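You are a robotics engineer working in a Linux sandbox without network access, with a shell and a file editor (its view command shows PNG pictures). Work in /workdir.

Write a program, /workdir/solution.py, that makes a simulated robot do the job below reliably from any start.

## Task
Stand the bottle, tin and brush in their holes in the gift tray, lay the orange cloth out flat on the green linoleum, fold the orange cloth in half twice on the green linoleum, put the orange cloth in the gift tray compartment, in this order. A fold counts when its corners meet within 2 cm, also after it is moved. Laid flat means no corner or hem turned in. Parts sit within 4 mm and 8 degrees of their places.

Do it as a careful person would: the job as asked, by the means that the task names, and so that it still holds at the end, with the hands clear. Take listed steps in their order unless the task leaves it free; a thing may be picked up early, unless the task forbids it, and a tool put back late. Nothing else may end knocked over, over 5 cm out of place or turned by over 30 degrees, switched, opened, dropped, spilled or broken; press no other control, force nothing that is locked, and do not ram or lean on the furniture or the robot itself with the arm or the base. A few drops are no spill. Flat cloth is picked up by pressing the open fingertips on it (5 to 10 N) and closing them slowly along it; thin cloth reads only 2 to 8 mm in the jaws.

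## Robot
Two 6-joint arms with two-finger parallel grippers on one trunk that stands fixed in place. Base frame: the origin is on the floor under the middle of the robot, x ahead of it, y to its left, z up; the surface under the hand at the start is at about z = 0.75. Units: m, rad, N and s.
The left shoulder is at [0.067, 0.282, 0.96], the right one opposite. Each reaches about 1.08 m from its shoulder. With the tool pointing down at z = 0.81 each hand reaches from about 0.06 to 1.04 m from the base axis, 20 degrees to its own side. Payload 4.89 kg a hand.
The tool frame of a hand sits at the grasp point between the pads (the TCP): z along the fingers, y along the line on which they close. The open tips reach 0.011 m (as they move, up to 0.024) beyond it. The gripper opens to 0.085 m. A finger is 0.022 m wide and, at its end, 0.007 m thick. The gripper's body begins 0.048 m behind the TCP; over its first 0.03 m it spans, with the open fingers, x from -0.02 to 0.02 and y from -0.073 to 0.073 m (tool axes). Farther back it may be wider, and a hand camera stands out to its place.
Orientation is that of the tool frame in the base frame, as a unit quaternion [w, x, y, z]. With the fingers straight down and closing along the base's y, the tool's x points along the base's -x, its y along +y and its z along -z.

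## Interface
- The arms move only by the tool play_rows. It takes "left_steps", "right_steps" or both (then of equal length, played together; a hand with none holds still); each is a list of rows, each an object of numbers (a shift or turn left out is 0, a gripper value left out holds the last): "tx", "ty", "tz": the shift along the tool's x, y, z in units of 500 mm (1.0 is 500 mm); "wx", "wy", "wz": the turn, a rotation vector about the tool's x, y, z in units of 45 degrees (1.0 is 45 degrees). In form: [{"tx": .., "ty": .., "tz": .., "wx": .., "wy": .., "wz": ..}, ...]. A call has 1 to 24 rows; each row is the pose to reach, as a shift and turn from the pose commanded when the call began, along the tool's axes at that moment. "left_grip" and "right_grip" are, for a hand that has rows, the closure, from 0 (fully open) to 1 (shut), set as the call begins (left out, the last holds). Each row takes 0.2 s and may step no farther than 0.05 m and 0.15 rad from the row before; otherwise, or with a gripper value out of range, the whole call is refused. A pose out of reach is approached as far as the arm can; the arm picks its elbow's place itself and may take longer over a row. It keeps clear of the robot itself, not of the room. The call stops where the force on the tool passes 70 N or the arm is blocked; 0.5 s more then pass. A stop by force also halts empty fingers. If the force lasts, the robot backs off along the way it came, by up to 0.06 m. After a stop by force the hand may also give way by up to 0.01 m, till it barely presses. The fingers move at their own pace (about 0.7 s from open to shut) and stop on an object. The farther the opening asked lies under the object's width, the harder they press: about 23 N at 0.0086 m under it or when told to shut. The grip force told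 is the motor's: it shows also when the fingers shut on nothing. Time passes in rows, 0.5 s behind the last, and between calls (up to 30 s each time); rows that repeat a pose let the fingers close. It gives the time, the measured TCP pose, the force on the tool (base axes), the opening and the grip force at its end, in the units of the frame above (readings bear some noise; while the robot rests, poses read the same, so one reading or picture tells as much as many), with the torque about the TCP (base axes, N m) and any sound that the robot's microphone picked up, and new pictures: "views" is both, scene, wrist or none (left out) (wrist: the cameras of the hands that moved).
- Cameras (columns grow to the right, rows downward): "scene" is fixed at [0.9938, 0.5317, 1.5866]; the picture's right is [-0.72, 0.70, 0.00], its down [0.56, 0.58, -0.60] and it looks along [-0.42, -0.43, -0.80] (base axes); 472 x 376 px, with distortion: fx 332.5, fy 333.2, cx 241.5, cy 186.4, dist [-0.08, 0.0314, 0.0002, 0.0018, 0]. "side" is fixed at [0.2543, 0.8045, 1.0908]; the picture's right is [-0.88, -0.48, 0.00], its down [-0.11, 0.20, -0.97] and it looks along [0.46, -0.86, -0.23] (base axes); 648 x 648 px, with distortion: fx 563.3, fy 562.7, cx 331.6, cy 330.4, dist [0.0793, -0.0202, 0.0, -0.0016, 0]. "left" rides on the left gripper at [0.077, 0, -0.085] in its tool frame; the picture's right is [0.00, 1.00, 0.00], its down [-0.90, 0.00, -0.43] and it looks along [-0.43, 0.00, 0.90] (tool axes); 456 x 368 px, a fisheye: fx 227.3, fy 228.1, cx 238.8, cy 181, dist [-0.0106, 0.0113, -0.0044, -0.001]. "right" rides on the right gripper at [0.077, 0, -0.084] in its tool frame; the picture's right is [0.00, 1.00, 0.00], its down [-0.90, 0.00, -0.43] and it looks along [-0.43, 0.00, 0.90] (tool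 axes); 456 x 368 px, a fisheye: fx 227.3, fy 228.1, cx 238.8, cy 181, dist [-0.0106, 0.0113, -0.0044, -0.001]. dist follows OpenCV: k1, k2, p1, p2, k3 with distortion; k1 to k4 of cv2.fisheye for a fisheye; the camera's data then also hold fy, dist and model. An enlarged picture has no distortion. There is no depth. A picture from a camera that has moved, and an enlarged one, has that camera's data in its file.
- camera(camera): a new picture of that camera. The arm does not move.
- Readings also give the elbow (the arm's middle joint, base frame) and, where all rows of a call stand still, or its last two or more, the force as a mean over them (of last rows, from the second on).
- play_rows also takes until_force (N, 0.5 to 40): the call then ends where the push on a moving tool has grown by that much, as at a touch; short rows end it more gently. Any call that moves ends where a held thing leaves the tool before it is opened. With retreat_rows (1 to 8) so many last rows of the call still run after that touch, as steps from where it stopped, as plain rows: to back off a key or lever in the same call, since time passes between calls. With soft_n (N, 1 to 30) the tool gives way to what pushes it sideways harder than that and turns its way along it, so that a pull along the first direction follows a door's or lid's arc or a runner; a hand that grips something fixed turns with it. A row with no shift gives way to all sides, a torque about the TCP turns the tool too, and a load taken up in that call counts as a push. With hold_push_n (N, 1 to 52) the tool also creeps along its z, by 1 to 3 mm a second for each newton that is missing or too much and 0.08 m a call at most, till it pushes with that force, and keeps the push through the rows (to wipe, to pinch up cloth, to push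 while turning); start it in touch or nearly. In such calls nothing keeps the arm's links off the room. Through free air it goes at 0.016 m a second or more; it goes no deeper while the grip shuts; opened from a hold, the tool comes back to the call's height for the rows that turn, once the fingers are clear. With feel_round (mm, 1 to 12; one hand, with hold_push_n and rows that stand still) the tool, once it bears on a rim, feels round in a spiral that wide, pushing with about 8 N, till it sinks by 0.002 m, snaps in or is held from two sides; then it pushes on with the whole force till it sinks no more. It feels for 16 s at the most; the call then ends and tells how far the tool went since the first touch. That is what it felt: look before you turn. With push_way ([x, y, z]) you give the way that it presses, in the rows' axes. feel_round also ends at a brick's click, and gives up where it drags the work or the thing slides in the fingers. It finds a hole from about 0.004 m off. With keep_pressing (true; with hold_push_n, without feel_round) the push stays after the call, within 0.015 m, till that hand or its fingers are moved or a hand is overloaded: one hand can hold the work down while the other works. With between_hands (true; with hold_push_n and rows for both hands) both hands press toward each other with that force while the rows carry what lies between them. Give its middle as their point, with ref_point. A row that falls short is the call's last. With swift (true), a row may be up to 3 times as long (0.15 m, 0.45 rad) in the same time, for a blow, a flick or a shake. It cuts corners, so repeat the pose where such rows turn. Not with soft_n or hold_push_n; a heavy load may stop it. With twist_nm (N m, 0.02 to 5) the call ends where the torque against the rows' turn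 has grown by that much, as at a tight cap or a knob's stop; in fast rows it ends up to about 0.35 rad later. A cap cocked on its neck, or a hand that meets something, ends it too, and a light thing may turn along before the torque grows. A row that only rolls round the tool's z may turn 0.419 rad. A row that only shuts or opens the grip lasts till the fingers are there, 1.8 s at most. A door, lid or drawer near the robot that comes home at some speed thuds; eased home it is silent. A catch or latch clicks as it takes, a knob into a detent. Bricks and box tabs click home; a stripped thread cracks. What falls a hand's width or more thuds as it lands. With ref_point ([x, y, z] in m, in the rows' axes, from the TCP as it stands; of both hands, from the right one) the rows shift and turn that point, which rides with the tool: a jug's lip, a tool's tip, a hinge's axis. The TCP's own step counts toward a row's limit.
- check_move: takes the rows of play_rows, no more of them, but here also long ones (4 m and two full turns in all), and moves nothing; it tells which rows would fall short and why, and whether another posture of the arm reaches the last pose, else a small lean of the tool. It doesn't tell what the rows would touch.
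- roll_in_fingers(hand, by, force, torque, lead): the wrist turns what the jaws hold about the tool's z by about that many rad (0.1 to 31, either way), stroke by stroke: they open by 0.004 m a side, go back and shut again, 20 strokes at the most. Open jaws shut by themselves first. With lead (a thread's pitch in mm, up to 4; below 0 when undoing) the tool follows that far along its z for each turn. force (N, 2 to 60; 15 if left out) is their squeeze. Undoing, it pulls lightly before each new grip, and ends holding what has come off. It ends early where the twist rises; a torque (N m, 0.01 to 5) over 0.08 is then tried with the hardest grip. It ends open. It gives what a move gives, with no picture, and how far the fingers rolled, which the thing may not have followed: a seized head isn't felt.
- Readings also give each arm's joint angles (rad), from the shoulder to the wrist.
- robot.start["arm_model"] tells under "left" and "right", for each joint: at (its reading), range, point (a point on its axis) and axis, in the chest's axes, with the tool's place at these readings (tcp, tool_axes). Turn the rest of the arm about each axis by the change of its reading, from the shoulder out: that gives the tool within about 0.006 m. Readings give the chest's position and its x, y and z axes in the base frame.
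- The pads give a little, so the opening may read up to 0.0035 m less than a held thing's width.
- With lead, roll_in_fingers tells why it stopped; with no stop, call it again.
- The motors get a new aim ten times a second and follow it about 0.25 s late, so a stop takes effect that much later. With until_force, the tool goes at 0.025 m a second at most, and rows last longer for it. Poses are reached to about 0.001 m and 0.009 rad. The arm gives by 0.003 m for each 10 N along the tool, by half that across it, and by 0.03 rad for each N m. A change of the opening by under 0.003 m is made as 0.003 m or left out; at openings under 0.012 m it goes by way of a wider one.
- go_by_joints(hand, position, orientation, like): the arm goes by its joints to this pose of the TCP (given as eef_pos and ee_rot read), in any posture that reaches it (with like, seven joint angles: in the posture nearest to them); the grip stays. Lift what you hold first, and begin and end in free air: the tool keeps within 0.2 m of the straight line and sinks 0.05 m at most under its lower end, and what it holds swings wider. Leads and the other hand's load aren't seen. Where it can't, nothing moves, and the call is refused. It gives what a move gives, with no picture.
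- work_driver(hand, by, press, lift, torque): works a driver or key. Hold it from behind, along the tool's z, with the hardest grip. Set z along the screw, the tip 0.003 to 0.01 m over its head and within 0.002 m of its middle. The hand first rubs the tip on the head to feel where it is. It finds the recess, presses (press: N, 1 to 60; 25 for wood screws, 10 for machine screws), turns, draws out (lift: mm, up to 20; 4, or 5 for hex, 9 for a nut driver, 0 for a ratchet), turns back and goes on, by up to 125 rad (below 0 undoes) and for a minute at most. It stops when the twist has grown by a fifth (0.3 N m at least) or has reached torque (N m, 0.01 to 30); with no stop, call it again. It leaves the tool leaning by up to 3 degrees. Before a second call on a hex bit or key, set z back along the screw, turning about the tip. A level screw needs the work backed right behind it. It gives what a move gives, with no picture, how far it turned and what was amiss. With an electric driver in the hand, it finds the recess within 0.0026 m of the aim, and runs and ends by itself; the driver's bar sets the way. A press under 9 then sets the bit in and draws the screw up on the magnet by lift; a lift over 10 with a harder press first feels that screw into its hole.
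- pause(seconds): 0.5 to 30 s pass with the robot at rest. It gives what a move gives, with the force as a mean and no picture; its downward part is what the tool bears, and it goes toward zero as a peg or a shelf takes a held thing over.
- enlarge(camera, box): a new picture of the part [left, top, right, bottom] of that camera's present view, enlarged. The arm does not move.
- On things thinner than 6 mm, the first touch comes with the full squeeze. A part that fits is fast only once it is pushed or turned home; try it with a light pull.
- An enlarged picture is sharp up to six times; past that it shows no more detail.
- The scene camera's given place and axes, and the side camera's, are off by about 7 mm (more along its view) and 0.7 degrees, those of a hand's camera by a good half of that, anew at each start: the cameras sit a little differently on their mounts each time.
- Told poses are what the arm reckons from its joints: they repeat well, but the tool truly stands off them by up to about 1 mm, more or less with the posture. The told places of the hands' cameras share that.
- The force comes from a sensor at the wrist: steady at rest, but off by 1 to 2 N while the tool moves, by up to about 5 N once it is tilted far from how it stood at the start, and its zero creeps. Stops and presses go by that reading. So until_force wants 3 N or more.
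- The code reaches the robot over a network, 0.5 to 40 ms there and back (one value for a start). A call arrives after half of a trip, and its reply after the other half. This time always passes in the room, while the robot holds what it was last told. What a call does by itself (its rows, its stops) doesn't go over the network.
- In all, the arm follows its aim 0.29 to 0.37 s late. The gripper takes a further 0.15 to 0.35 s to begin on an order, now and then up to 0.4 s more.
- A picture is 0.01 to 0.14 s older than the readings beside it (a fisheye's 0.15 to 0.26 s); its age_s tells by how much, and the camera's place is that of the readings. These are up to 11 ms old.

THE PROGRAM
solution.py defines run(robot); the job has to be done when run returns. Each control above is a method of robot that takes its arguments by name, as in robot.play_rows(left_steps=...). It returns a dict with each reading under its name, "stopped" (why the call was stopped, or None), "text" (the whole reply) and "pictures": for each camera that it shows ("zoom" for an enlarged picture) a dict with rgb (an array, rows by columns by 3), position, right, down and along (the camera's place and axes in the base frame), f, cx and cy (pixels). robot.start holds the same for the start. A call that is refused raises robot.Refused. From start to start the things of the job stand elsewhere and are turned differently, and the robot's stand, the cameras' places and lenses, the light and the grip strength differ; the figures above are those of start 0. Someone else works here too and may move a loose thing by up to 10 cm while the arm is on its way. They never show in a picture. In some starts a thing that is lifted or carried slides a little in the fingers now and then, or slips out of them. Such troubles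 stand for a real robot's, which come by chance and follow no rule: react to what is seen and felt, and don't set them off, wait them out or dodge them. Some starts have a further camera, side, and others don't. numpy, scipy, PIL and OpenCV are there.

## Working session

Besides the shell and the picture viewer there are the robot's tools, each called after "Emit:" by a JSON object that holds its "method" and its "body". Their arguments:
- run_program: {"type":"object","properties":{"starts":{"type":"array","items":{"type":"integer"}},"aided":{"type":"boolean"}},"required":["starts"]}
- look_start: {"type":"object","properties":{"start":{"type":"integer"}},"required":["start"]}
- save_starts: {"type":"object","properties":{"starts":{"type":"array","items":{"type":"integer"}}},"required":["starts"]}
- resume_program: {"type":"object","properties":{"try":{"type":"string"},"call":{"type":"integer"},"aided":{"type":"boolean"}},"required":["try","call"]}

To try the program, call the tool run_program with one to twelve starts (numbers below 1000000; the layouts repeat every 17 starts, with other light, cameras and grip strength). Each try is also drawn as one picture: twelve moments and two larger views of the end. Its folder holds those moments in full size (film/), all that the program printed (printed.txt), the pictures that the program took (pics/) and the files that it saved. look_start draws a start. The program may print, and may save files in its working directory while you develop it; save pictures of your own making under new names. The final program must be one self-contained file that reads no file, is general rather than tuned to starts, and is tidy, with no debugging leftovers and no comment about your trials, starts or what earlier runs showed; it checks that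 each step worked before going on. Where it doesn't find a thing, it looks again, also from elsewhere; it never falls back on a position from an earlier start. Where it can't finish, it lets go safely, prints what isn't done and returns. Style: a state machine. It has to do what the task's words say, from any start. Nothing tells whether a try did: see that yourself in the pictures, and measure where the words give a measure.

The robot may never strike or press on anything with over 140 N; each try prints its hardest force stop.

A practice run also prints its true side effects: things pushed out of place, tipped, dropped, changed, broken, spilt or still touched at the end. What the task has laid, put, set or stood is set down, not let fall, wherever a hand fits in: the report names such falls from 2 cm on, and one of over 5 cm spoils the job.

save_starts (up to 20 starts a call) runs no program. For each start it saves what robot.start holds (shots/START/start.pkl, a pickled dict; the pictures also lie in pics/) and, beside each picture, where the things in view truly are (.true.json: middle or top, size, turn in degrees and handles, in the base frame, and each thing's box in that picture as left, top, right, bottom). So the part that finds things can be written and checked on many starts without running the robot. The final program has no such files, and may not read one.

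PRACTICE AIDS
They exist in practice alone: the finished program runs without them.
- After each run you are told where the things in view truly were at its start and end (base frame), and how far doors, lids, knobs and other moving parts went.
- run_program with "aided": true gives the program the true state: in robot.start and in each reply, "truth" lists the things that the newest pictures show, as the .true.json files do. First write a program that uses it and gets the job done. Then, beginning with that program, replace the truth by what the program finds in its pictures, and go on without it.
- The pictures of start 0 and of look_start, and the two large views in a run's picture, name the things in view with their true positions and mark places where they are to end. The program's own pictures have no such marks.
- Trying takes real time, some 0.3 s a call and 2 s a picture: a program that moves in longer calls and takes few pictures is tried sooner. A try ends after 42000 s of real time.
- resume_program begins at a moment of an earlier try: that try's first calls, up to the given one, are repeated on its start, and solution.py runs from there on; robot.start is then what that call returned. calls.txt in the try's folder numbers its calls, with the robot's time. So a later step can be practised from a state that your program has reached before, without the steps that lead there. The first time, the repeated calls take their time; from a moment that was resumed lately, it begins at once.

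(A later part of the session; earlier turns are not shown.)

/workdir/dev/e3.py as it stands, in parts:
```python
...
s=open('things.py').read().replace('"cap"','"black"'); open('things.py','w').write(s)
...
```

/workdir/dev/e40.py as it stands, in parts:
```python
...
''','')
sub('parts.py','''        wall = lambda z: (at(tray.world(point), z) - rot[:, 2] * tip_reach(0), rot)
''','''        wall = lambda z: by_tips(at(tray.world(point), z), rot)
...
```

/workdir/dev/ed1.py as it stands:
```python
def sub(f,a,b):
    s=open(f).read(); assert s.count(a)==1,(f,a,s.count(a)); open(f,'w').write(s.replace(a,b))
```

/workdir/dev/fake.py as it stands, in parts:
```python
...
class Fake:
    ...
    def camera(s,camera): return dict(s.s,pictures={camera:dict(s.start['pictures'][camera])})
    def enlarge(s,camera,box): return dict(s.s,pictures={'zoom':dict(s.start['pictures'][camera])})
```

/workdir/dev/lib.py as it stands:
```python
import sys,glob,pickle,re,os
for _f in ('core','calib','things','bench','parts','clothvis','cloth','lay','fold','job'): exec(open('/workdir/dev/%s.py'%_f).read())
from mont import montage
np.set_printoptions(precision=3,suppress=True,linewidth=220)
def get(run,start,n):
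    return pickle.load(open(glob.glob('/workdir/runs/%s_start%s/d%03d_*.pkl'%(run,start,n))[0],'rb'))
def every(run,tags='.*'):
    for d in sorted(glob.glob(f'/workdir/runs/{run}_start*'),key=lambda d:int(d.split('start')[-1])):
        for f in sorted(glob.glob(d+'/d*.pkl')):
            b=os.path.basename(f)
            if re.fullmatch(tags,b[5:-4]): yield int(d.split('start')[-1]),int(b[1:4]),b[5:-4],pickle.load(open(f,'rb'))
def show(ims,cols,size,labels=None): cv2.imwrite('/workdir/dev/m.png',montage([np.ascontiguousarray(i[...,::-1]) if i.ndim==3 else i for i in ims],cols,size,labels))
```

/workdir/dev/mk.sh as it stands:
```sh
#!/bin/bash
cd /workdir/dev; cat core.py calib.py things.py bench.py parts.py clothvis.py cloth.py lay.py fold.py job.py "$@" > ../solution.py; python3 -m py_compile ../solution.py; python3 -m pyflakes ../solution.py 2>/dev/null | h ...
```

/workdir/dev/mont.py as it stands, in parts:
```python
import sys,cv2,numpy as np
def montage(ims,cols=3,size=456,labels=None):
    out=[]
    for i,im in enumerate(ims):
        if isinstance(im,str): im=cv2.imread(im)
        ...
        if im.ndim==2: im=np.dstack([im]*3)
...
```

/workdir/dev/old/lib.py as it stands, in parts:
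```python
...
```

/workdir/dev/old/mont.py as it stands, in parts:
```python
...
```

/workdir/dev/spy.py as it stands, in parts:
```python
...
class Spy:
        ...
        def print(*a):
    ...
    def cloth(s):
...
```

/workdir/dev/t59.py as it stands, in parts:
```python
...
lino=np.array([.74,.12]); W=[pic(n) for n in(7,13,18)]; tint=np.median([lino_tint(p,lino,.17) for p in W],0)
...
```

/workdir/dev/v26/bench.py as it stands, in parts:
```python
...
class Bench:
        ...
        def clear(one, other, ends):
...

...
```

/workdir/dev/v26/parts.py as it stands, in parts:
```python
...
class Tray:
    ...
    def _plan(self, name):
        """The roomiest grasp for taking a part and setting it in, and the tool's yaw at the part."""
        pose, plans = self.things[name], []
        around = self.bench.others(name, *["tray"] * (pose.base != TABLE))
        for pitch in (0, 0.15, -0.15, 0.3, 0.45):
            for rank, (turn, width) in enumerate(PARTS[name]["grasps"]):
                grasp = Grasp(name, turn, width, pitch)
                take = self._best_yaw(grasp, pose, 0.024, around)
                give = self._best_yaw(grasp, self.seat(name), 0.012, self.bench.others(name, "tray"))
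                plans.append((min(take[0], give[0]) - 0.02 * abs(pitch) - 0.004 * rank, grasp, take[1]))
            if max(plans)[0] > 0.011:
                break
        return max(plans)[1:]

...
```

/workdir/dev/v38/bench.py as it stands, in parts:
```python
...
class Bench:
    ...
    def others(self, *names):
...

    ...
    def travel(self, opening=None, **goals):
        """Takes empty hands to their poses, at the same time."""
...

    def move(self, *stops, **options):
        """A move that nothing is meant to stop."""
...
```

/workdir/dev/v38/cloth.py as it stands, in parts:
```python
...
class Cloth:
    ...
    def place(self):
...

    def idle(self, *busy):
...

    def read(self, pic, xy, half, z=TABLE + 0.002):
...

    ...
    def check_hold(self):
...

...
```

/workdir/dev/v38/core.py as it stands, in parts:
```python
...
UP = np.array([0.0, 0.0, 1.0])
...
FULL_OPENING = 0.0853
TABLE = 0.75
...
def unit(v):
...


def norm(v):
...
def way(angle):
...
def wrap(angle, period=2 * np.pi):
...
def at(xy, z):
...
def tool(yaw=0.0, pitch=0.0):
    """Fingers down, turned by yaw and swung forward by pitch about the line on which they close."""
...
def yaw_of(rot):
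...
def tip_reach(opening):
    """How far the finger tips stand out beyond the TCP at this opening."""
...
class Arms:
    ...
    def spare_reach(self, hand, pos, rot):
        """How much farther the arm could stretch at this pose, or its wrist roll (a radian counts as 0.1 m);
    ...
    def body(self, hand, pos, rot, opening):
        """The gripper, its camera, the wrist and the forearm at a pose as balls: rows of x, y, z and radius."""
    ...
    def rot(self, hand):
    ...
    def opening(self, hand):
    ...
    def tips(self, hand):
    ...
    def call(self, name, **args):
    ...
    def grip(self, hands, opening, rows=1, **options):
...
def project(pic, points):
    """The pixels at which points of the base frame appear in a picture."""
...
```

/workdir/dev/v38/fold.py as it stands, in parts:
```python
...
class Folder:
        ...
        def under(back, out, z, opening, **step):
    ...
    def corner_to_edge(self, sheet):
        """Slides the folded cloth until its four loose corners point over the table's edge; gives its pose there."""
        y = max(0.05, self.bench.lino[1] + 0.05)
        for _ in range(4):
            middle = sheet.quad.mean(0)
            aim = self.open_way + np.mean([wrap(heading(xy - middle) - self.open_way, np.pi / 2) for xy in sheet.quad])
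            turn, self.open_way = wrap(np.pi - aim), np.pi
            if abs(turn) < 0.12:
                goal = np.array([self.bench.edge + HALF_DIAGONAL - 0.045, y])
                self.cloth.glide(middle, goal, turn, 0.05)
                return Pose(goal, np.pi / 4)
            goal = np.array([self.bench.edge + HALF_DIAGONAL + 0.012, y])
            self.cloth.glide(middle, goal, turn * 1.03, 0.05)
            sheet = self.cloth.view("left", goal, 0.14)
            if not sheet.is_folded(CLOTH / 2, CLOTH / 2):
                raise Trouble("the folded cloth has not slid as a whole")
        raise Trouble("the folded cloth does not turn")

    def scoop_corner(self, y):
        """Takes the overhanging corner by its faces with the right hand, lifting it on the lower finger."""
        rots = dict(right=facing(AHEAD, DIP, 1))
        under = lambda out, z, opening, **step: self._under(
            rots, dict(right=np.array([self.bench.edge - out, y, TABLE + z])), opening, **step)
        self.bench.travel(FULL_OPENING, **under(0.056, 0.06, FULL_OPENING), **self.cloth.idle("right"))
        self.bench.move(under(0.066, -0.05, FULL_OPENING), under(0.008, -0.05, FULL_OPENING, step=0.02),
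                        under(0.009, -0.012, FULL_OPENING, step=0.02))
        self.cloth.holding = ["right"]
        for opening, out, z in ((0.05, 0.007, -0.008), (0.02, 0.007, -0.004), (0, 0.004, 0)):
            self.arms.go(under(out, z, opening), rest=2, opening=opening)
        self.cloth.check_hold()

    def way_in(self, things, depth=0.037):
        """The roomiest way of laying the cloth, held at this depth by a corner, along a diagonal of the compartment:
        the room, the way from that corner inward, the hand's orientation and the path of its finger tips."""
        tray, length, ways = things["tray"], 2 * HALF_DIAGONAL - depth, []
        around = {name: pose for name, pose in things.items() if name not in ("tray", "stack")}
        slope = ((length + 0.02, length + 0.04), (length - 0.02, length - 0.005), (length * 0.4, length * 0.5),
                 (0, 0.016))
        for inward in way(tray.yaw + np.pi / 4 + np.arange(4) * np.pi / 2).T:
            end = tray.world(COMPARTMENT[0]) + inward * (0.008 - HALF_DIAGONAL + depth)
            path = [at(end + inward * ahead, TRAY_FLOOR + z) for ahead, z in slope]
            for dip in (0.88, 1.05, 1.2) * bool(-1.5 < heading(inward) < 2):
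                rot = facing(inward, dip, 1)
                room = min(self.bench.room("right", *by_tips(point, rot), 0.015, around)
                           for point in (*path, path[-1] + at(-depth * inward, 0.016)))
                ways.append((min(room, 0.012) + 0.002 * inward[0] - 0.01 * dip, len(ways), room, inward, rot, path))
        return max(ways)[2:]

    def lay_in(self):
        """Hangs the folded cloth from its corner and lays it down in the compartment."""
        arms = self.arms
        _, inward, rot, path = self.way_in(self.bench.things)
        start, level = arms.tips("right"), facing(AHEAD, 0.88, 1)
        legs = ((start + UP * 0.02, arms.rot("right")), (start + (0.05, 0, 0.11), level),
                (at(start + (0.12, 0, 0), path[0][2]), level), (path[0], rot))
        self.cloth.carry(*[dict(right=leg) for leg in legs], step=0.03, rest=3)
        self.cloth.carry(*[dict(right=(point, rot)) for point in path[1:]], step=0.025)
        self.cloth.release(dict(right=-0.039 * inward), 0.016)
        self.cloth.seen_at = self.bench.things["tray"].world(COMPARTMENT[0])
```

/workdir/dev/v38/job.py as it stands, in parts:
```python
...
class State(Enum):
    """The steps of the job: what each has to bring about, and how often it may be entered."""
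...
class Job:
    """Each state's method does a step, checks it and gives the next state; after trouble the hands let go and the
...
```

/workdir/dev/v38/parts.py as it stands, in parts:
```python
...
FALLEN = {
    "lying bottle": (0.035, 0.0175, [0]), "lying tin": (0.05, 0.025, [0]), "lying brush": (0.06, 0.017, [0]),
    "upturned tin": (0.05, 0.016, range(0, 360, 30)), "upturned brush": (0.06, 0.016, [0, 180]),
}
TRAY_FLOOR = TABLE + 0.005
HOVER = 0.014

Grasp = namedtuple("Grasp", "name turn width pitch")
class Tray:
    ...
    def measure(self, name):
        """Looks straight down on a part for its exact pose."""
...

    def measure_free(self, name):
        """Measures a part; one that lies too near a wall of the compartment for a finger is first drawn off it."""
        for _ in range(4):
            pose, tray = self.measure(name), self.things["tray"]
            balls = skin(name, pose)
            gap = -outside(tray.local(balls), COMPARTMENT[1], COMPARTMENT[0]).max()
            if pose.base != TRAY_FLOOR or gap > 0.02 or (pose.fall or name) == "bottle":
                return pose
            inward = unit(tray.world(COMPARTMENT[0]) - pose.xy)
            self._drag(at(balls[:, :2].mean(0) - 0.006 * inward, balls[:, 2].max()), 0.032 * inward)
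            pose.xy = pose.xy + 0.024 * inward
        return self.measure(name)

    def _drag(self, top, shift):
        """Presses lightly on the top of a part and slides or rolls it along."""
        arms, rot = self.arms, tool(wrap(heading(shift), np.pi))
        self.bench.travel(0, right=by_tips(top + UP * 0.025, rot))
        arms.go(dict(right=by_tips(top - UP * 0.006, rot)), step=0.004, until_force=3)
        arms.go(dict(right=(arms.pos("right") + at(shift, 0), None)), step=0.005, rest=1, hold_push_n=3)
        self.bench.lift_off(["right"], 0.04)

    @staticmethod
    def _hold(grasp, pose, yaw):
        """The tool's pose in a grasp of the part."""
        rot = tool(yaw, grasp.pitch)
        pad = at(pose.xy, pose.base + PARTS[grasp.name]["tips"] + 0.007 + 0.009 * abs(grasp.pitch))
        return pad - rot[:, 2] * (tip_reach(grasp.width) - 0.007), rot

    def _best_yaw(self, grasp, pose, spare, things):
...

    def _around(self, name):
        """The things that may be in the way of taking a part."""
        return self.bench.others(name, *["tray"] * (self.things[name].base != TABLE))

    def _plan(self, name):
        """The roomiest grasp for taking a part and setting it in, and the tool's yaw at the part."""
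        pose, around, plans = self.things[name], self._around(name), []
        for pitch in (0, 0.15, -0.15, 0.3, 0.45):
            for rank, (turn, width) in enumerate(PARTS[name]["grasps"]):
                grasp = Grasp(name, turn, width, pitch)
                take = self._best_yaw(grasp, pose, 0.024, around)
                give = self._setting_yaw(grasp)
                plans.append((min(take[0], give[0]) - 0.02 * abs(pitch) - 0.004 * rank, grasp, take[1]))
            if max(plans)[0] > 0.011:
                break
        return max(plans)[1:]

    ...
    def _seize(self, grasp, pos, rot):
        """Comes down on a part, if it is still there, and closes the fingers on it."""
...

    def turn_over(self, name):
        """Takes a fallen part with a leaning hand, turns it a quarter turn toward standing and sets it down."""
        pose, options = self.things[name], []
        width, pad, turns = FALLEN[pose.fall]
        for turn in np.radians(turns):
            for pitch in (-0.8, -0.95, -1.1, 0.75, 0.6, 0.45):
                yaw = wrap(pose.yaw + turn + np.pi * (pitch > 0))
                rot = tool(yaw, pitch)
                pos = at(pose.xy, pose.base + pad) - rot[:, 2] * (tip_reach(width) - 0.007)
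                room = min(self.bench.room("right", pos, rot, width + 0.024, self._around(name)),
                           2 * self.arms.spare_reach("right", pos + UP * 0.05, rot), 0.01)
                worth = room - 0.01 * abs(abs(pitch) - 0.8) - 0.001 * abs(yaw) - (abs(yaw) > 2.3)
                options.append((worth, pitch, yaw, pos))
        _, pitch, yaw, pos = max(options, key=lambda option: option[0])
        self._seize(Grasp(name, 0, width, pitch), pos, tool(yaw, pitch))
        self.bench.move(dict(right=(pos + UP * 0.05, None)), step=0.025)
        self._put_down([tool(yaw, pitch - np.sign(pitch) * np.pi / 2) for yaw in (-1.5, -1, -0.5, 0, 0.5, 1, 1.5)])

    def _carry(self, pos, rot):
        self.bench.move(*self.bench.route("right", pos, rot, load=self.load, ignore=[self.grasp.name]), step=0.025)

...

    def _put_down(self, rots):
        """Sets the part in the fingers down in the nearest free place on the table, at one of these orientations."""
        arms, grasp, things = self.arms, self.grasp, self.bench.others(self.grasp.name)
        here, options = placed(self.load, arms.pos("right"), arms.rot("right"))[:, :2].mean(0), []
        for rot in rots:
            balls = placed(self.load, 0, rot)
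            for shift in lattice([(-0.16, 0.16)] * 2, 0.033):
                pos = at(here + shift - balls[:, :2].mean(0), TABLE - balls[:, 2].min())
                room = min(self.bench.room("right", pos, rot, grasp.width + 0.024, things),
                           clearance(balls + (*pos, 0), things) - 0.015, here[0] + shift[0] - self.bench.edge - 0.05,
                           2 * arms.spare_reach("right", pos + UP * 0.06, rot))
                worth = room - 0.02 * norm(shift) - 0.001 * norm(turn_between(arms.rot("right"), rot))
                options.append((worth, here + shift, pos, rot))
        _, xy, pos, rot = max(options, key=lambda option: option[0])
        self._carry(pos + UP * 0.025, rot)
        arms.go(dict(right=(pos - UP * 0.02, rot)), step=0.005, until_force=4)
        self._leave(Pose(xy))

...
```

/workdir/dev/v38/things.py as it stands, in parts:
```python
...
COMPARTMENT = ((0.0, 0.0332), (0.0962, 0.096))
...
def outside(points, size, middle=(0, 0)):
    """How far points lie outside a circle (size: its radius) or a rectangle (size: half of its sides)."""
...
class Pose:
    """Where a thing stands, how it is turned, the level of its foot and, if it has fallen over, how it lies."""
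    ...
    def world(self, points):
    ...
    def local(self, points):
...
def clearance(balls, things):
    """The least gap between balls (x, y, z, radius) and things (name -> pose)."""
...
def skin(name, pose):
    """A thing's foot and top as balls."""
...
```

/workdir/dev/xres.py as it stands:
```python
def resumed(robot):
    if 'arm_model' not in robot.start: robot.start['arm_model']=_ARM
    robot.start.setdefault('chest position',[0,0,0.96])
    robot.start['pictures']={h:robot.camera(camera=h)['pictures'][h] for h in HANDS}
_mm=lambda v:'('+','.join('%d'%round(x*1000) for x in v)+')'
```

View /workdir/dev/m.png

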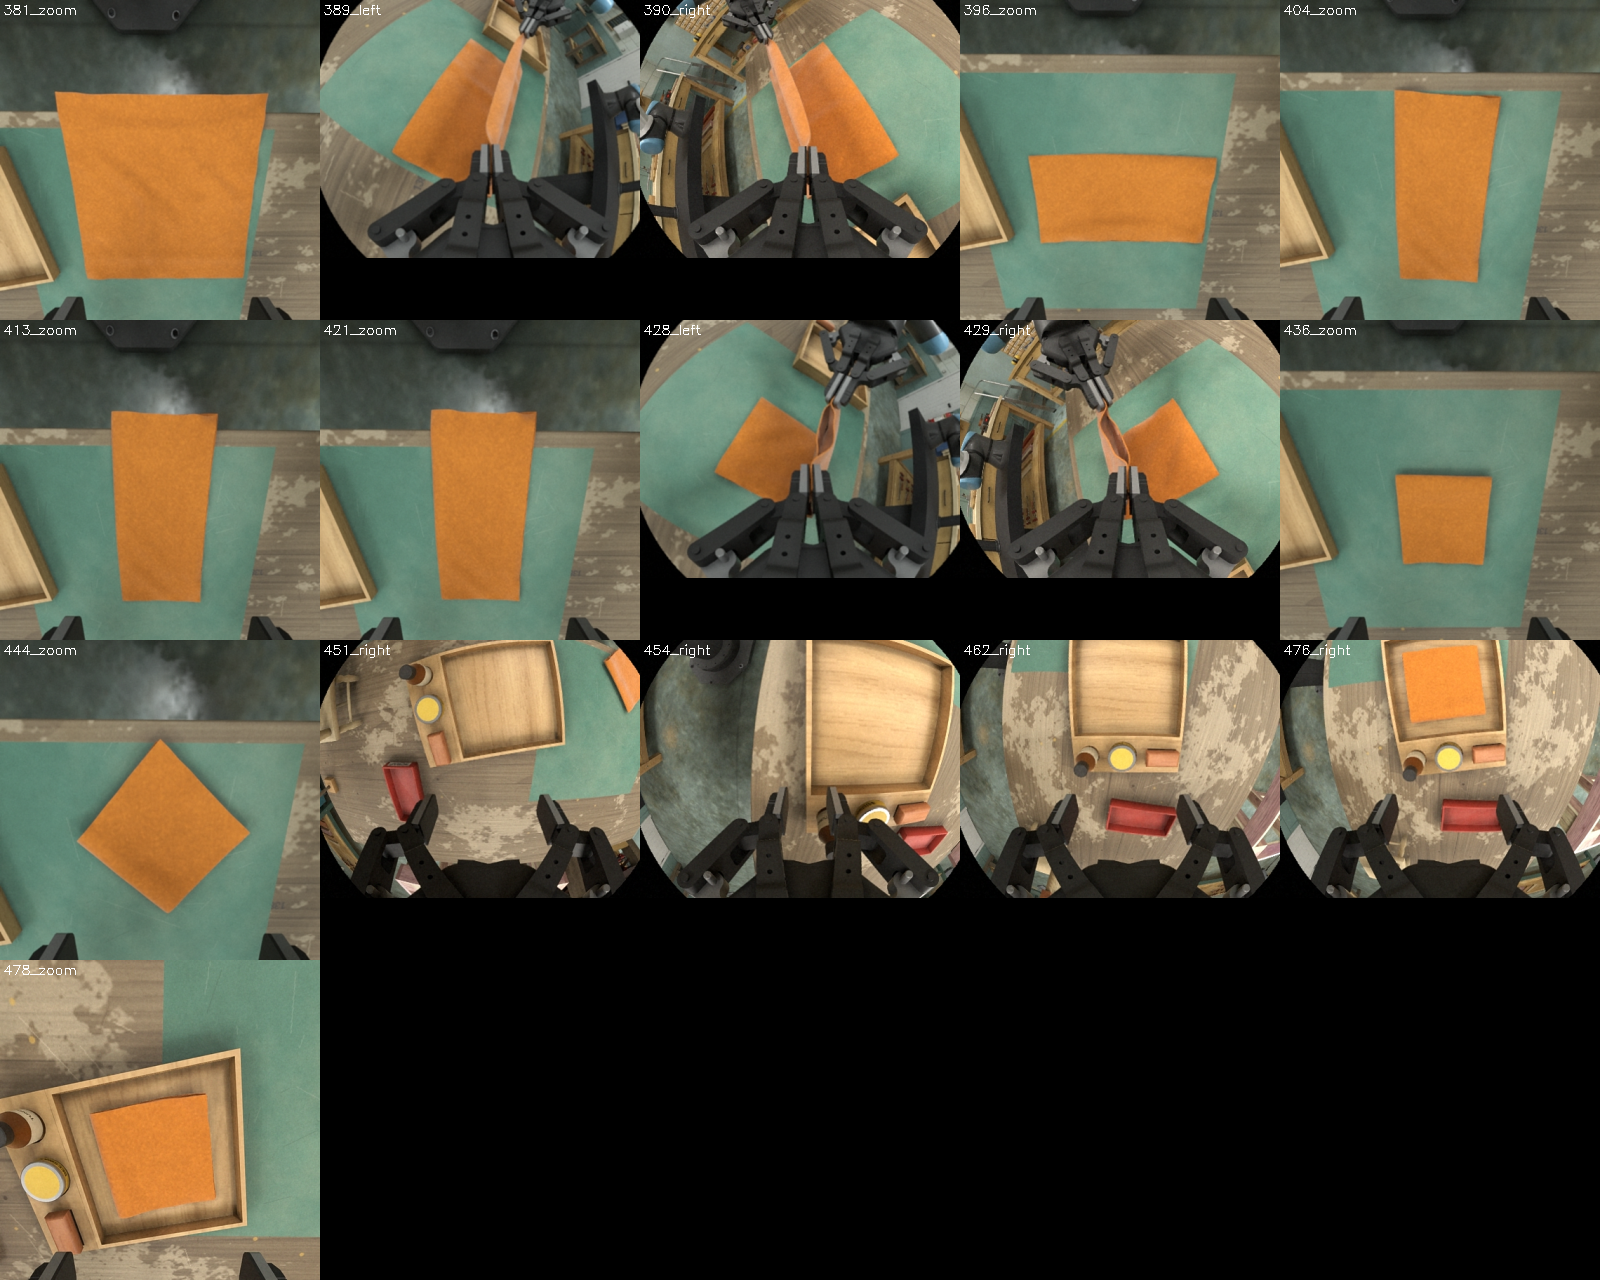

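```bash
cd /workdir/dev; ls ../runs/038_start130/pics | grep 000_ | tr '\n' ' '; cat > xs2.py <<'E'
from PIL import Image
_N={'tray':'oak gift tray','bottle':'oil bottle','tin':'beeswax tin','brush':'wax brush'}
class Lab:
    def __init__(s,robot):
        resumed(robot); s.J=J=Job(robot); s.A=J.bench.arms; s.B=B=J.bench; s.TR={}; s.robot=robot; s.n=0
        for cam in('scene','right','left'):
            for t in s.A.call('camera',camera=cam)['truth']: s.TR[t['name']]=t
        t=s.TR['green linoleum']; B.lino=np.array(t.get('top',t.get('centre'))[:2]); B.edge=B.lino[0]-0.209
        for k,n in _N.items():
            t=s.TR[n]; B.things[k]=Pose(t['centre'],np.radians(t['yaw']),TABLE if k=='tray' else t['foot_top_z'][0])
        B.things['chair']=Pose(B.lino+(-0.07,-0.66),-np.pi/2)
    def see(s,tag,cams=('right',)):
        for cam in cams:
            r=s.A.call('camera',camera=cam)
            for t in r['truth']: s.TR[t['name']]=t
        c=np.array(s.TR['orange cloth']['own_corners']); d=np.linalg.norm(c[:,None]-c,axis=2); h=np.linalg.norm((c[:,None]-c)[...,:2],axis=2)
        rel=(c-s.A.tips('right'))@s.A.rot('right')
        print(tag,'z',_mm(c[:,2]-.75),'all',_mm((d.max(),h.max())),'w%.1f'%(s.A.opening('right')*1e3),*([_mm(x) for x in rel] if np.abs(rel).max()<.09 else [])); return c
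    def shot(s,name,xy,z=.77,half=30,cam='scene'):
        p=s.robot.camera(camera=cam)['pictures'][cam]; uv=project(p,at(xy,z)); s.n+=1; H,W=p['rgb'].shape[:2]; uv=np.clip(uv,half,(W-half-1,H-half-1))
        Image.fromarray(s.robot.enlarge(camera=cam,box=[int(v) for v in(*(uv-half),*(uv+half))])['pictures']['zoom']['rgb']).save('s%d_%s.png'%(s.n,name))
def run(robot):
    L=Lab(robot); F,A,C=L.J.folder,L.A,L.J.cloth
    c=L.see('start',('scene','left','right')); print([_mm(x) for x in c],_mm([L.B.edge])); L.shot('start',c.mean(0))
    og=A.go; k=[0]
    def go(*a,**kw):
        r=og(*a,**kw); k[0]+=1
        if k[0]>1: c=L.see('go%d'%k[0]); L.shot('go%d'%k[0],c.mean(0),c[:,2].mean())
        return r
    A.go=go
    F.scoop_corner(max(0.05,L.B.lino[1]+.05)); w=F.way_in(L.B.things); print('dip',np.arcsin(-w[2][2,2]).round(2),w[1].round(2)); F.lay_in()
E
./mk.sh xres.py xs2.py
```

```text
000_left.json 000_left.png 000_right.json 000_right.png 000_scene.json 000_scene.png 000_side.json 000_side.png 
```

Emit:
{"method": "resume_program", "body": {"try": "038_start130", "call": 415, "aided": true}}

```text
start 130: the program ran to its end; ended at 696 s after 45 calls; force stops 0; side effects: none; picture: runs/039_start130/film.png
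truly, at the start (base frame, m): oak gift tray middle [0.821, -0.21, 0.765], turned 11.0 degrees; oil bottle middle [0.614, -0.441, 0.794], turned -101.0 degrees; beeswax tin middle [0.581, -0.224, 0.765], turned -125.0 degrees; wax brush middle [0.648, -0.333, 0.77], turned 178.0 degrees; orange cloth middle [0.68, 0.31, 0.766], its own corners [[0.617, 0.234, 0.751], [0.677, 0.29, 0.751], [0.69, 0.426, 0.751], [0.699, 0.245, 0.752]], 21% lying open; green linoleum top [0.74, 0.02, 0.75], turned -90.0 degrees; gift tray compartment top [0.814, -0.177, 0.755], turned 11.0 degrees; walnut finial middle [0.72, -0.58, 0.993], turned -90.0 degrees; chair spindle middle [0.72, -0.61, 0.904], turned -90.0 degrees
truly, at the end (base frame, m): oak gift tray middle [0.82, -0.206, 0.765], turned 11.0 degrees; oil bottle middle [0.771, -0.319, 0.802], turned -100.0 degrees; beeswax tin middle [0.831, -0.307, 0.783], turned -125.0 degrees; wax brush middle [0.903, -0.294, 0.782], turned -169.0 degrees; orange cloth middle [0.81, -0.171, 0.759], its own corners [[0.737, -0.122, 0.777], [0.743, -0.13, 0.756], [0.736, -0.123, 0.774], [0.739, -0.121, 0.775]], 26% lying open; green linoleum top [0.74, 0.02, 0.75], turned -90.0 degrees; gift tray compartment top [0.814, -0.174, 0.755], turned 11.0 degrees; scrap tray middle [0.91, -0.47, 0.765], turned -90.0 degrees
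start z (-8,-31,-20,-11) all (31,20) w85.3
['(489,71,742)', '(509,67,719)', '(496,68,730)', '(493,72,739)'] (531)
go2 z (7,-6,1,3) all (25,21) w85.3 (2,-37,-38) (-2,-42,-14) (-1,-42,-35) (2,-40,-35)
go3 z (21,-4,13,17) all (36,26) w49.9 (2,-9,-42) (-3,-24,-9) (-1,-17,-39) (2,-12,-39)
go4 z (27,0,20,23) all (36,24) w20.1 (2,9,-40) (-3,-9,-9) (-2,2,-39) (2,5,-38)
go5 z (18,4,14,16) all (32,28) w4.7 (2,1,-41) (-2,-2,-9) (-1,-2,-37) (2,0,-38)
dip 0.88 [ 0.83 -0.56]
go6 z (236,211,233,233) all (30,17) w4.0 (0,1,-40) (-3,-2,-10) (-1,-2,-37) (1,-1,-37)
go7 z (52,27,48,49) all (30,17) w4.0 (1,1,-40) (-3,-2,-10) (-1,-2,-37) (1,0,-37)
go8 z (27,6,24,25) all (23,10) w15.2 (-1,-6,7) (-4,-13,29) (-2,-9,9) (1,-7,9)
go9 z (27,6,24,25) all (23,10) w15.2
```

```bash
cd /workdir/dev; export PYTHONPATH=$PYTHONPATH:/workdir/dev:/workdir; python3 - <<'E'
from lib import *
fs=sorted(glob.glob('/workdir/runs/039_start130/s[0-9]*_*.png')); fs=[fs[i] for i in(0,1,2,3,4,8)]
show([cv2.imread(f)[...,::-1] for f in fs],6,260,[os.path.basename(f)[:-4] for f in fs]); print('ok')
E
```

```text
ok
```

View /workdir/dev/m.png

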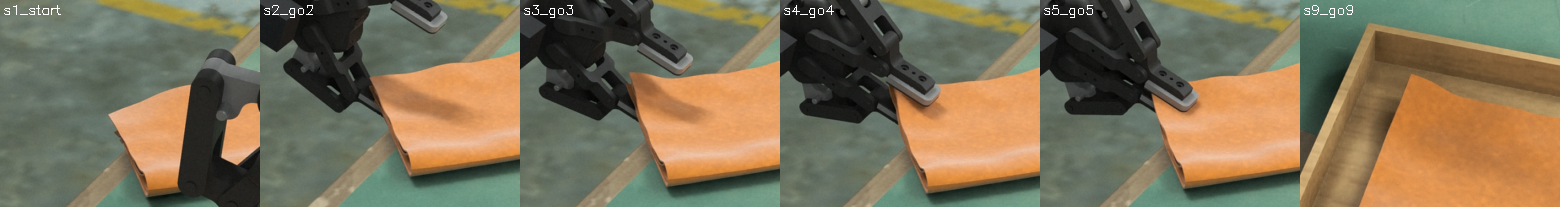

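```bash
cd /workdir/dev; export PYTHONPATH=$PYTHONPATH:/workdir/dev:/workdir; python3 - <<'E'
from ed1 import sub
sub('fold.py','''        """Takes the overhanging corner by its faces with the right hand, lifting it on the lower finger."""
''','''        """Takes the overhanging corner by its faces with the right hand. The lower finger draws outward as it lifts
        the corner, whose drooping tip would otherwise catch on the pad and curl."""
''')
sub('fold.py','''        self.bench.move(under(0.066, -0.05, FULL_OPENING), under(0.008, -0.05, FULL_OPENING, step=0.02),
                        under(0.009, -0.012, FULL_OPENING, step=0.02))
''','''        sweep = ((0.005, -0.05), (0.005, -0.036), (0.016, -0.026), (0.021, -0.012), (0.021, -0.008))
        self.bench.move(under(0.066, -0.05, FULL_OPENING),
                        *[under(out, z, FULL_OPENING, step=0.015) for out, z in sweep])
''')
sub('xs2.py',"c=L.see('go%d'%k[0]); L.shot('go%d'%k[0],c.mean(0),c[:,2].mean())","c=L.see('go%d'%k[0]) if k[0] in(2,3,5,9) else 0")
sub('xs2.py',"; L.shot('start',c.mean(0))","")
E
./mk.sh xres.py xs2.py
```

```text
(no output)
```

Emit:
{"method": "resume_program", "body": {"try": "038_start130", "call": 415, "aided": true}}

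```text
start 130: the program ran to its end; ended at 693 s after 23 calls; force stops 0; side effects: none; picture: runs/040_start130/film.png
truly, at the start (base frame, m): oak gift tray middle [0.821, -0.21, 0.765], turned 11.0 degrees; oil bottle middle [0.614, -0.441, 0.794], turned -101.0 degrees; beeswax tin middle [0.581, -0.224, 0.765], turned -125.0 degrees; wax brush middle [0.648, -0.333, 0.77], turned 178.0 degrees; orange cloth middle [0.68, 0.31, 0.766], its own corners [[0.617, 0.234, 0.751], [0.677, 0.29, 0.751], [0.69, 0.426, 0.751], [0.699, 0.245, 0.752]], 21% lying open; green linoleum top [0.74, 0.02, 0.75], turned -90.0 degrees; gift tray compartment top [0.814, -0.177, 0.755], turned 11.0 degrees; walnut finial middle [0.72, -0.58, 0.993], turned -90.0 degrees; chair spindle middle [0.72, -0.61, 0.904], turned -90.0 degrees
truly, at the end (base frame, m): oak gift tray middle [0.82, -0.206, 0.765], turned 11.0 degrees; oil bottle middle [0.771, -0.319, 0.802], turned -100.0 degrees; beeswax tin middle [0.831, -0.307, 0.783], turned -125.0 degrees; wax brush middle [0.903, -0.294, 0.782], turned -169.0 degrees; orange cloth middle [0.809, -0.17, 0.759], its own corners [[0.733, -0.121, 0.772], [0.733, -0.123, 0.759], [0.734, -0.123, 0.764], [0.734, -0.12, 0.768]], 26% lying open; green linoleum top [0.74, 0.02, 0.75], turned -90.0 degrees; gift tray compartment top [0.814, -0.174, 0.755], turned 11.0 degrees; scrap tray middle [0.91, -0.47, 0.765], turned -90.0 degrees
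start z (-8,-31,-20,-11) all (31,20) w85.3
['(489,71,742)', '(509,67,719)', '(496,68,730)', '(493,72,739)'] (531)
go2 z (5,0,2,3) all (9,7) w85.3 (2,-38,-25) (-3,-41,-19) (-1,-41,-23) (2,-39,-23)
go3 z (14,-1,1,5) all (23,17) w49.9 (0,-16,-40) (-3,-24,-19) (-2,-25,-27) (1,-23,-33)
go5 z (18,8,12,16) all (22,19) w4.7 (1,1,-41) (-3,-2,-19) (0,-2,-31) (1,0,-38)
dip 0.88 [ 0.83 -0.56]
go9 z (22,9,14,18) all (13,3) w14.3 (-2,-63,72) (-3,-70,83) (-3,-67,79) (0,-65,75)
```

```bash
cd /workdir/dev; export PYTHONPATH=$PYTHONPATH:/workdir/dev:/workdir; python3 - <<'E'
from ed1 import sub
sub('fold.py','''        sweep = ((0.005, -0.05), (0.005, -0.036), (0.016, -0.026), (0.021, -0.012), (0.021, -0.008))
''','''        sweep = ((0.005, -0.05), (0.005, -0.036), (0.013, -0.026), (0.018, -0.012))
''')
sub('fold.py','''((0.05, 0.007, -0.008), (0.02, 0.007, -0.004), (0, 0.004, 0))''','''((0.05, 0.018, -0.007), (0.02, 0.018, -0.003), (0, 0.016, 0.001))''')
sub('fold.py','''depth=0.037''','''depth=0.026''')
sub('fold.py','''-0.039 * inward''','''-0.029 * inward''')
E
./mk.sh xres.py xs2.py
```

```text
(no output)
```

Emit:
{"method": "resume_program", "body": {"try": "038_start130", "call": 415, "aided": true}}

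```text
start 130: the program ran to its end; ended at 693 s after 23 calls; force stops 0; side effects: none; picture: runs/041_start130/film.png
truly, at the start (base frame, m): oak gift tray middle [0.821, -0.21, 0.765], turned 11.0 degrees; oil bottle middle [0.614, -0.441, 0.794], turned -101.0 degrees; beeswax tin middle [0.581, -0.224, 0.765], turned -125.0 degrees; wax brush middle [0.648, -0.333, 0.77], turned 178.0 degrees; orange cloth middle [0.68, 0.31, 0.766], its own corners [[0.617, 0.234, 0.751], [0.677, 0.29, 0.751], [0.69, 0.426, 0.751], [0.699, 0.245, 0.752]], 21% lying open; green linoleum top [0.74, 0.02, 0.75], turned -90.0 degrees; gift tray compartment top [0.814, -0.177, 0.755], turned 11.0 degrees; walnut finial middle [0.72, -0.58, 0.993], turned -90.0 degrees; chair spindle middle [0.72, -0.61, 0.904], turned -90.0 degrees
truly, at the end (base frame, m): oak gift tray middle [0.82, -0.206, 0.765], turned 11.0 degrees; oil bottle middle [0.771, -0.319, 0.802], turned -100.0 degrees; beeswax tin middle [0.831, -0.307, 0.783], turned -125.0 degrees; wax brush middle [0.903, -0.294, 0.782], turned -169.0 degrees; orange cloth middle [0.81, -0.173, 0.759], its own corners [[0.736, -0.12, 0.768], [0.736, -0.124, 0.756], [0.734, -0.119, 0.761], [0.736, -0.118, 0.764]], 26% lying open; green linoleum top [0.74, 0.02, 0.75], turned -90.0 degrees; gift tray compartment top [0.814, -0.174, 0.755], turned 11.0 degrees; scrap tray middle [0.91, -0.47, 0.765], turned -90.0 degrees
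start z (-8,-31,-20,-11) all (31,20) w85.3
['(489,71,742)', '(509,67,719)', '(496,68,730)', '(493,72,739)'] (531)
go2 z (8,-5,5,6) all (16,9) w85.3 (1,-32,-31) (-4,-42,-19) (-1,-35,-29) (1,-34,-28)
go3 z (6,-2,3,4) all (18,16) w49.9 (1,-21,-29) (-1,-24,-11) (-1,-24,-26) (2,-23,-26)
go5 z (11,3,8,9) all (17,15) w4.0 (3,1,-29) (0,-2,-12) (1,-1,-25) (4,0,-25)
dip 0.88 [ 0.83 -0.56]
go9 z (18,6,11,14) all (13,6) w14.9 (1,-63,78) (-3,-69,89) (0,-69,82) (2,-66,81)
```

```bash
cd /workdir/dev; export PYTHONPATH=$PYTHONPATH:/workdir/dev:/workdir; python3 - <<'E'
s=open('fold.py').read()
a=s.index('        self.bench.travel(FULL_OPENING, **under(0.056'); b=s.index('    def way_in')
s=s[:a]+'''        self.bench.travel(FULL_OPENING, **under(0.044, 0.07, 0.06), **self.cloth.idle("right"))
        self.bench.move(under(0.054, -0.038, 0.06), under(0.005, -0.038, 0.06, step=0.02))
        self.cloth.holding = ["right"]
        self.arms.grip(["right"], 0.06)
        self.bench.move(under(0.013, -0.026, 0.06), under(0.018, -0.012, 0.06), step=0.008)
        for opening, z in ((0.04, -0.003), (0.02, 0.001), (0, 0.004)):
            self.arms.go(under(0.018, z, opening), rest=2, opening=opening)
        self.cloth.check_hold()

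'''+s[b:]
open('fold.py','w').write(s)
from ed1 import sub
sub('xs2.py',"in(2,3,5,9)","in(3,4,6,10)")
E
./mk.sh xres.py xs2.py
```

```text
(no output)
```

Emit:
{"method": "resume_program", "body": {"try": "038_start130", "call": 415, "aided": true}}

```text
start 130: the program ran to its end; ended at 697 s after 25 calls; force stops 0; side effects: none; picture: runs/042_start130/film.png
truly, at the start (base frame, m): oak gift tray middle [0.821, -0.21, 0.765], turned 11.0 degrees; oil bottle middle [0.614, -0.441, 0.794], turned -101.0 degrees; beeswax tin middle [0.581, -0.224, 0.765], turned -125.0 degrees; wax brush middle [0.648, -0.333, 0.77], turned 178.0 degrees; orange cloth middle [0.68, 0.31, 0.766], its own corners [[0.617, 0.234, 0.751], [0.677, 0.29, 0.751], [0.69, 0.426, 0.751], [0.699, 0.245, 0.752]], 21% lying open; green linoleum top [0.74, 0.02, 0.75], turned -90.0 degrees; gift tray compartment top [0.814, -0.177, 0.755], turned 11.0 degrees; walnut finial middle [0.72, -0.58, 0.993], turned -90.0 degrees; chair spindle middle [0.72, -0.61, 0.904], turned -90.0 degrees
truly, at the end (base frame, m): oak gift tray middle [0.82, -0.206, 0.765], turned 11.0 degrees; oil bottle middle [0.771, -0.319, 0.802], turned -100.0 degrees; beeswax tin middle [0.831, -0.307, 0.783], turned -125.0 degrees; wax brush middle [0.903, -0.294, 0.782], turned -169.0 degrees; orange cloth middle [0.814, -0.173, 0.759], its own corners [[0.738, -0.122, 0.768], [0.735, -0.123, 0.756], [0.736, -0.122, 0.76], [0.739, -0.121, 0.764]], 26% lying open; green linoleum top [0.74, 0.02, 0.75], turned -90.0 degrees; gift tray compartment top [0.814, -0.174, 0.755], turned 11.0 degrees; scrap tray middle [0.91, -0.47, 0.765], turned -90.0 degrees
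start z (-8,-31,-20,-11) all (31,20) w85.3
['(489,71,742)', '(509,67,719)', '(496,68,730)', '(493,72,739)'] (531)
go3 z (11,-6,8,9) all (21,12) w60.1 (3,-17,-31) (-3,-29,-16) (1,-19,-29) (3,-18,-28)
go4 z (21,3,18,18) all (21,10) w40.0 (3,-5,-30) (-3,-20,-16) (0,-8,-28) (3,-8,-27)
go6 z (14,9,11,12) all (8,7) w4.0 (2,1,-26) (-1,-2,-19) (0,-1,-23) (3,0,-23)
dip 0.88 [ 0.83 -0.56]
go10 z (18,6,10,14) all (12,4) w15.2 (-1,-63,77) (-4,-72,85) (-2,-69,83) (0,-65,81)
```

```bash
cd /workdir/dev; export PYTHONPATH=$PYTHONPATH:/workdir/dev:/workdir; python3 - <<'E'
from ed1 import sub
sub('fold.py','HALF_DIAGONAL - 0.045','HALF_DIAGONAL - 0.047')
s=open('parts.py').read()
a=s.index('    def turn_over'); b=s.index('    def _carry')
s=s[:a]+'''    def _fallen_grasp(self, name, pose, pitches):
        """The roomiest grasp of a fallen part, the nearer to the first pitch the better: room, pitch, yaw and place."""
        (width, pad, turns), around, options = FALLEN[pose.fall], self._around(name, pose), []
        for turn in np.radians(turns):
            for pitch in pitches:
                yaw = wrap(pose.yaw + turn + np.pi * (pitch > 0))
                rot = tool(yaw, pitch)
                pos = at(pose.xy, pose.base + pad) - rot[:, 2] * (tip_reach(width) - 0.007)
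                room = min(self.bench.room("right", pos, rot, width + 0.024, around),
                           2 * self.arms.spare_reach("right", pos + UP * 0.05, rot), 0.012) - (abs(yaw) > 2.3)
                worth = room - 0.01 * abs(abs(pitch) - abs(pitches[0])) - 0.001 * abs(yaw)
                options.append((worth, len(options), room, pitch, yaw, pos))
        return max(options)[2:]

    def turn_over(self, name):
        """Takes a fallen part with a leaning hand, turns it a quarter turn toward standing and sets it down. Where
        the hand has no room to lean, it only moves the part to a place where it has."""
        pose = self.things[name]
        room, pitch, yaw, pos = self._fallen_grasp(name, pose, LEANING)
        cramped = room < 0.003
        if cramped:
            _, pitch, yaw, pos = self._fallen_grasp(name, pose, STEEP)
        self._seize(Grasp(name, 0, FALLEN[pose.fall][0], pitch), pos, tool(yaw, pitch))
        self.bench.move(dict(right=(pos + UP * 0.05, None)), step=0.025)

        def roomy(xy, rot):
            moved = Pose(xy, pose.yaw + yaw_of(rot) - yaw, TABLE, pose.fall)
            return not cramped or self._fallen_grasp(name, moved, LEANING)[0] > 0.01

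        landing = pitch if cramped else pitch - np.sign(pitch) * np.pi / 2
        self._put_down([tool(turned, landing) for turned in np.linspace(-1.5, 1.5, 7)], roomy)

'''+s[b:]
open('parts.py','w').write(s)
sub('parts.py','''TRAY_FLOOR = TABLE + 0.005
''','''LEANING, STEEP = (-0.8, -0.95, -1.1, 0.75, 0.6, 0.45), (0.01, -0.01, 0.2, -0.2, 0.4, -0.4)
TRAY_FLOOR = TABLE + 0.005
''')
sub('parts.py','''    def _around(self, name):
        """The things that may be in the way of taking a part."""
        return self.bench.others(name, *["tray"] * (self.things[name].base != TABLE))
''','''    def _around(self, name, pose):
        """The things that may be in the way of taking a part at this pose."""
        return self.bench.others(name, *["tray"] * (pose.base != TABLE))
''')
sub('parts.py','''        pose, around, plans = self.things[name], self._around(name), []
''','''        pose, plans = self.things[name], []
''')
sub('parts.py','''self._best_yaw(grasp, pose, 0.024, around)''','''self._best_yaw(grasp, pose, 0.024, self._around(name, pose))''')
sub('parts.py','''    def _put_down(self, rots):
        """Sets the part in the fingers down in the nearest free place on the table, at one of these orientations."""
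''','''    def _put_down(self, rots, suits=lambda xy, rot: True):
        """Sets the held part down in the nearest free place on the table that suits, at one of these orientations."""
''')
sub('parts.py','''                options.append((worth, here + shift, pos, rot))
        _, xy, pos, rot = max(options, key=lambda option: option[0])
''','''                options.append((worth, len(options), here + shift, rot, pos))
        ranked = [option[2:] for option in sorted(options, reverse=True)[:120]]
        xy, rot, pos = next((option for option in ranked if suits(*option[:2])), ranked[0])
''')
E
timeout 300 python3 t59.py 2>&1 | sed 's/np.float64//g' | tail -8
cat > t60.py <<'E'
from lib import *
from fake import Fake
J=Job(Fake(5)); B=J.bench; A=B.arms; T=J.tray
for lino in((.74,.12),(.74,.02),(.79,.07)):
  B.lino=np.array(lino); B.edge=lino[0]-.209; ch=Pose(B.lino+(-.07,-.66),-np.pi/2)
  print('lino',lino,'rows x-chair.x; cols y-chair.y .11...27; least arm room in mm: bottle | tin | brush | lying brush steep')
  for dx in np.arange(-.08,.25,.04):
    row=[]
    for name in('bottle','tin','brush','fallen'):
      for dy in(.11,.15,.19,.23,.27):
        worst=1
        for yaw in((0,) if name in('bottle','tin') else (0,.8,1.6,2.4)):
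            B.things.clear(); B.things.update(chair=ch,tray=Pose(B.lino+(.07,0),0))
            if name=='fallen':
                p=Pose(ch.xy+(dx,dy),yaw,TABLE,'lying brush'); _,pi,y,pos=T._fallen_grasp('brush',p,STEEP); rot=tool(y,pi); w=.084
            else:
                B.things[name]=p=Pose(ch.xy+(dx,dy),yaw); g,y=T._plan(name); pos,rot=T._hold(g,p,y); w=g.width+.024
            worst=min(worst,clearance(A.body('right',pos,rot,w),dict(chair=ch)))
        row.append('%4d'%min(20,worst*1000))
      row.append('|')
    print('%5.2f'%dx,''.join(row))
  break
E
timeout 500 python3 t60.py
```

```text
(0.048, 0, ((0.732), (-0.371), (1.032), (0.045)), ((0.73), (-0.37), (0.812)), ((-0.01), (0.0), (-1.0)), -30, 0.026)
(0.043, 5, ((0.62), (-0.458), (1.022), (0.045)), ((0.73), (-0.37), (0.779)), ((-0.01), (0.0), (-1.0)), -30, 0.026)
(0.043, 5, ((0.62), (-0.458), (1.022), (0.045)), ((0.73), (-0.37), (0.779)), ((-0.01), (0.0), (-1.0)), -30, 0.026)
(0.05, 5, ((0.622), (-0.447), (1.047), (0.045)), ((0.73), (-0.359), (0.804)), ((-0.01), (-0.0), (-1.0)), 29, 0.038)
(0.04, 5, ((0.622), (-0.447), (1.002), (0.045)), ((0.73), (-0.359), (0.759)), ((-0.01), (-0.0), (-1.0)), 29, 0.038)
(0.04, 5, ((0.622), (-0.447), (1.002), (0.045)), ((0.73), (-0.359), (0.759)), ((-0.01), (-0.0), (-1.0)), 29, 0.038)
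find
(0.045, 3, ((0.674), (-0.457), (1.089), (0.045)), ((0.779), (-0.322), (0.846)), ((-0.01), (-0.0), (-1.0)), 10, 0.082)
lino (0.74, 0.12) rows x-chair.x; cols y-chair.y .11...27; least arm room in mm: bottle | tin | brush | lying brush steep
-0.08   12  20  20  20  20|  18  20  20  20  20|  16  20  20  20  20| -20  -2  20  20  20|
-0.04   15  20  20  20  20|  15  20  20  20  20|  -8  18  20  20  20| -37  -2  20  20  20|
 0.00   13  20  20  20  20|  13  20  20  20  20| -21  18  20  20  20| -37  -2  20  20  20|
 0.04   15  20  20  20  20|  16  20  20  20  20| -15  18  20  20  20| -34  -2  20  20  20|
 0.08   16  20  20  20  20|  16  20  20  20  18| -23  17  20  20  20| -26  -5  20  16  14|
 0.12    8  20  20  19  20|   6  17  19  14  19| -10  19  14  16  14| -19 -14  -1  12  19|
 0.16    9  20  20  16  20|  12  20  20  20  19|  -4  10   8  17  20| -28 -28  -1  15  11|
 0.20   20  20  20  20  17|   8  10  18  20  20|  -5   5  11  12  20| -27 -23 -18   5  13|
 0.24   20  12  14  20  20|  10  12  20  19  20|   2  13  15  15  20| -10  -7  -4   3  20|
```

```bash
cd /workdir/dev; export PYTHONPATH=$PYTHONPATH:/workdir/dev:/workdir; python3 - <<'E'
s=open('parts.py').read()
a=s.index('    def measure_free'); b=s.index('    def _drag')
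s=s[:a]+'''    def measure_free(self, name):
        """Measures a part; one that lies where the hand has no room to take it is first drawn out."""
        for _ in range(4):
            pose = self.measure(name)
            balls, out = skin(name, pose), self._way_out(name, pose)
            if out is None:
                return pose
            self._drag(at(balls[:, :2].mean(0) - 0.006 * out, balls[:, 2].max()), 0.032 * out)
            pose.xy = pose.xy + 0.024 * out
        return self.measure(name)

    def _way_out(self, name, pose):
        """The way in which a part has to be drawn to give the hand room; None if it has room."""
        def room(shift):
            moved = Pose(pose.xy + shift, pose.yaw, TABLE, pose.fall)
            return min(self._fallen_grasp(name, moved, STEEP)[0], moved.xy[0] - self.bench.edge - 0.04,
                       clearance(skin(name, moved), self._around(name, moved)))

        tray = self.things["tray"]
        gap = -outside(tray.local(skin(name, pose)), COMPARTMENT[1], COMPARTMENT[0]).max()
        if pose.base == TRAY_FLOOR and gap < 0.02 and (pose.fall or name) != "bottle":
            return unit(tray.world(COMPARTMENT[0]) - pose.xy)
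        if pose.base == TABLE and pose.fall and self._fallen_grasp(name, pose, STEEP)[0] < 0:
            return max(way(np.arange(8) * np.pi / 4).T, key=lambda out: room(0.025 * out) + room(0.05 * out))
        return None

'''+s[b:]
open('parts.py','w').write(s)
E
cat > xrun.py <<'E'
_run=run
def run(robot):
    resumed(robot); _run(robot)
def variant(J,k):
    J.tray.filled=['bottle','tin']; J.tray.bottomed.update(bottle=True,tin=True)
    J.make_room=lambda:State.DONE
E
./mk.sh spy.py xres.py xarm.py xrun.py; awk 'length>120' parts.py fold.py; cat cl.sh
```

```text
#!/bin/bash
# cl.sh RUN start: compact cloth log
awk '/^> lay_flat/{p=1} p' /workdir/runs/$1_start$2/log.txt | grep -E '^(V|N|!|>)' | grep -vE '^> (lay_flat|fold_once|fold_twice|_scoop_ends)' | sed -E 's/^> _?([a-z_]+).*(c[0-9]+) t[0-9]+/>\1 \2/; s/ pair\([0-9]{3},[0-9]+\) all\([0-9]{3},[0-9]+\)//; s/Trouble with [^:]*: //' | awk '{ if ($0 ~ /^V/) printf "\n%s", $0; else printf " %s", $0 } END {print ""}'
```

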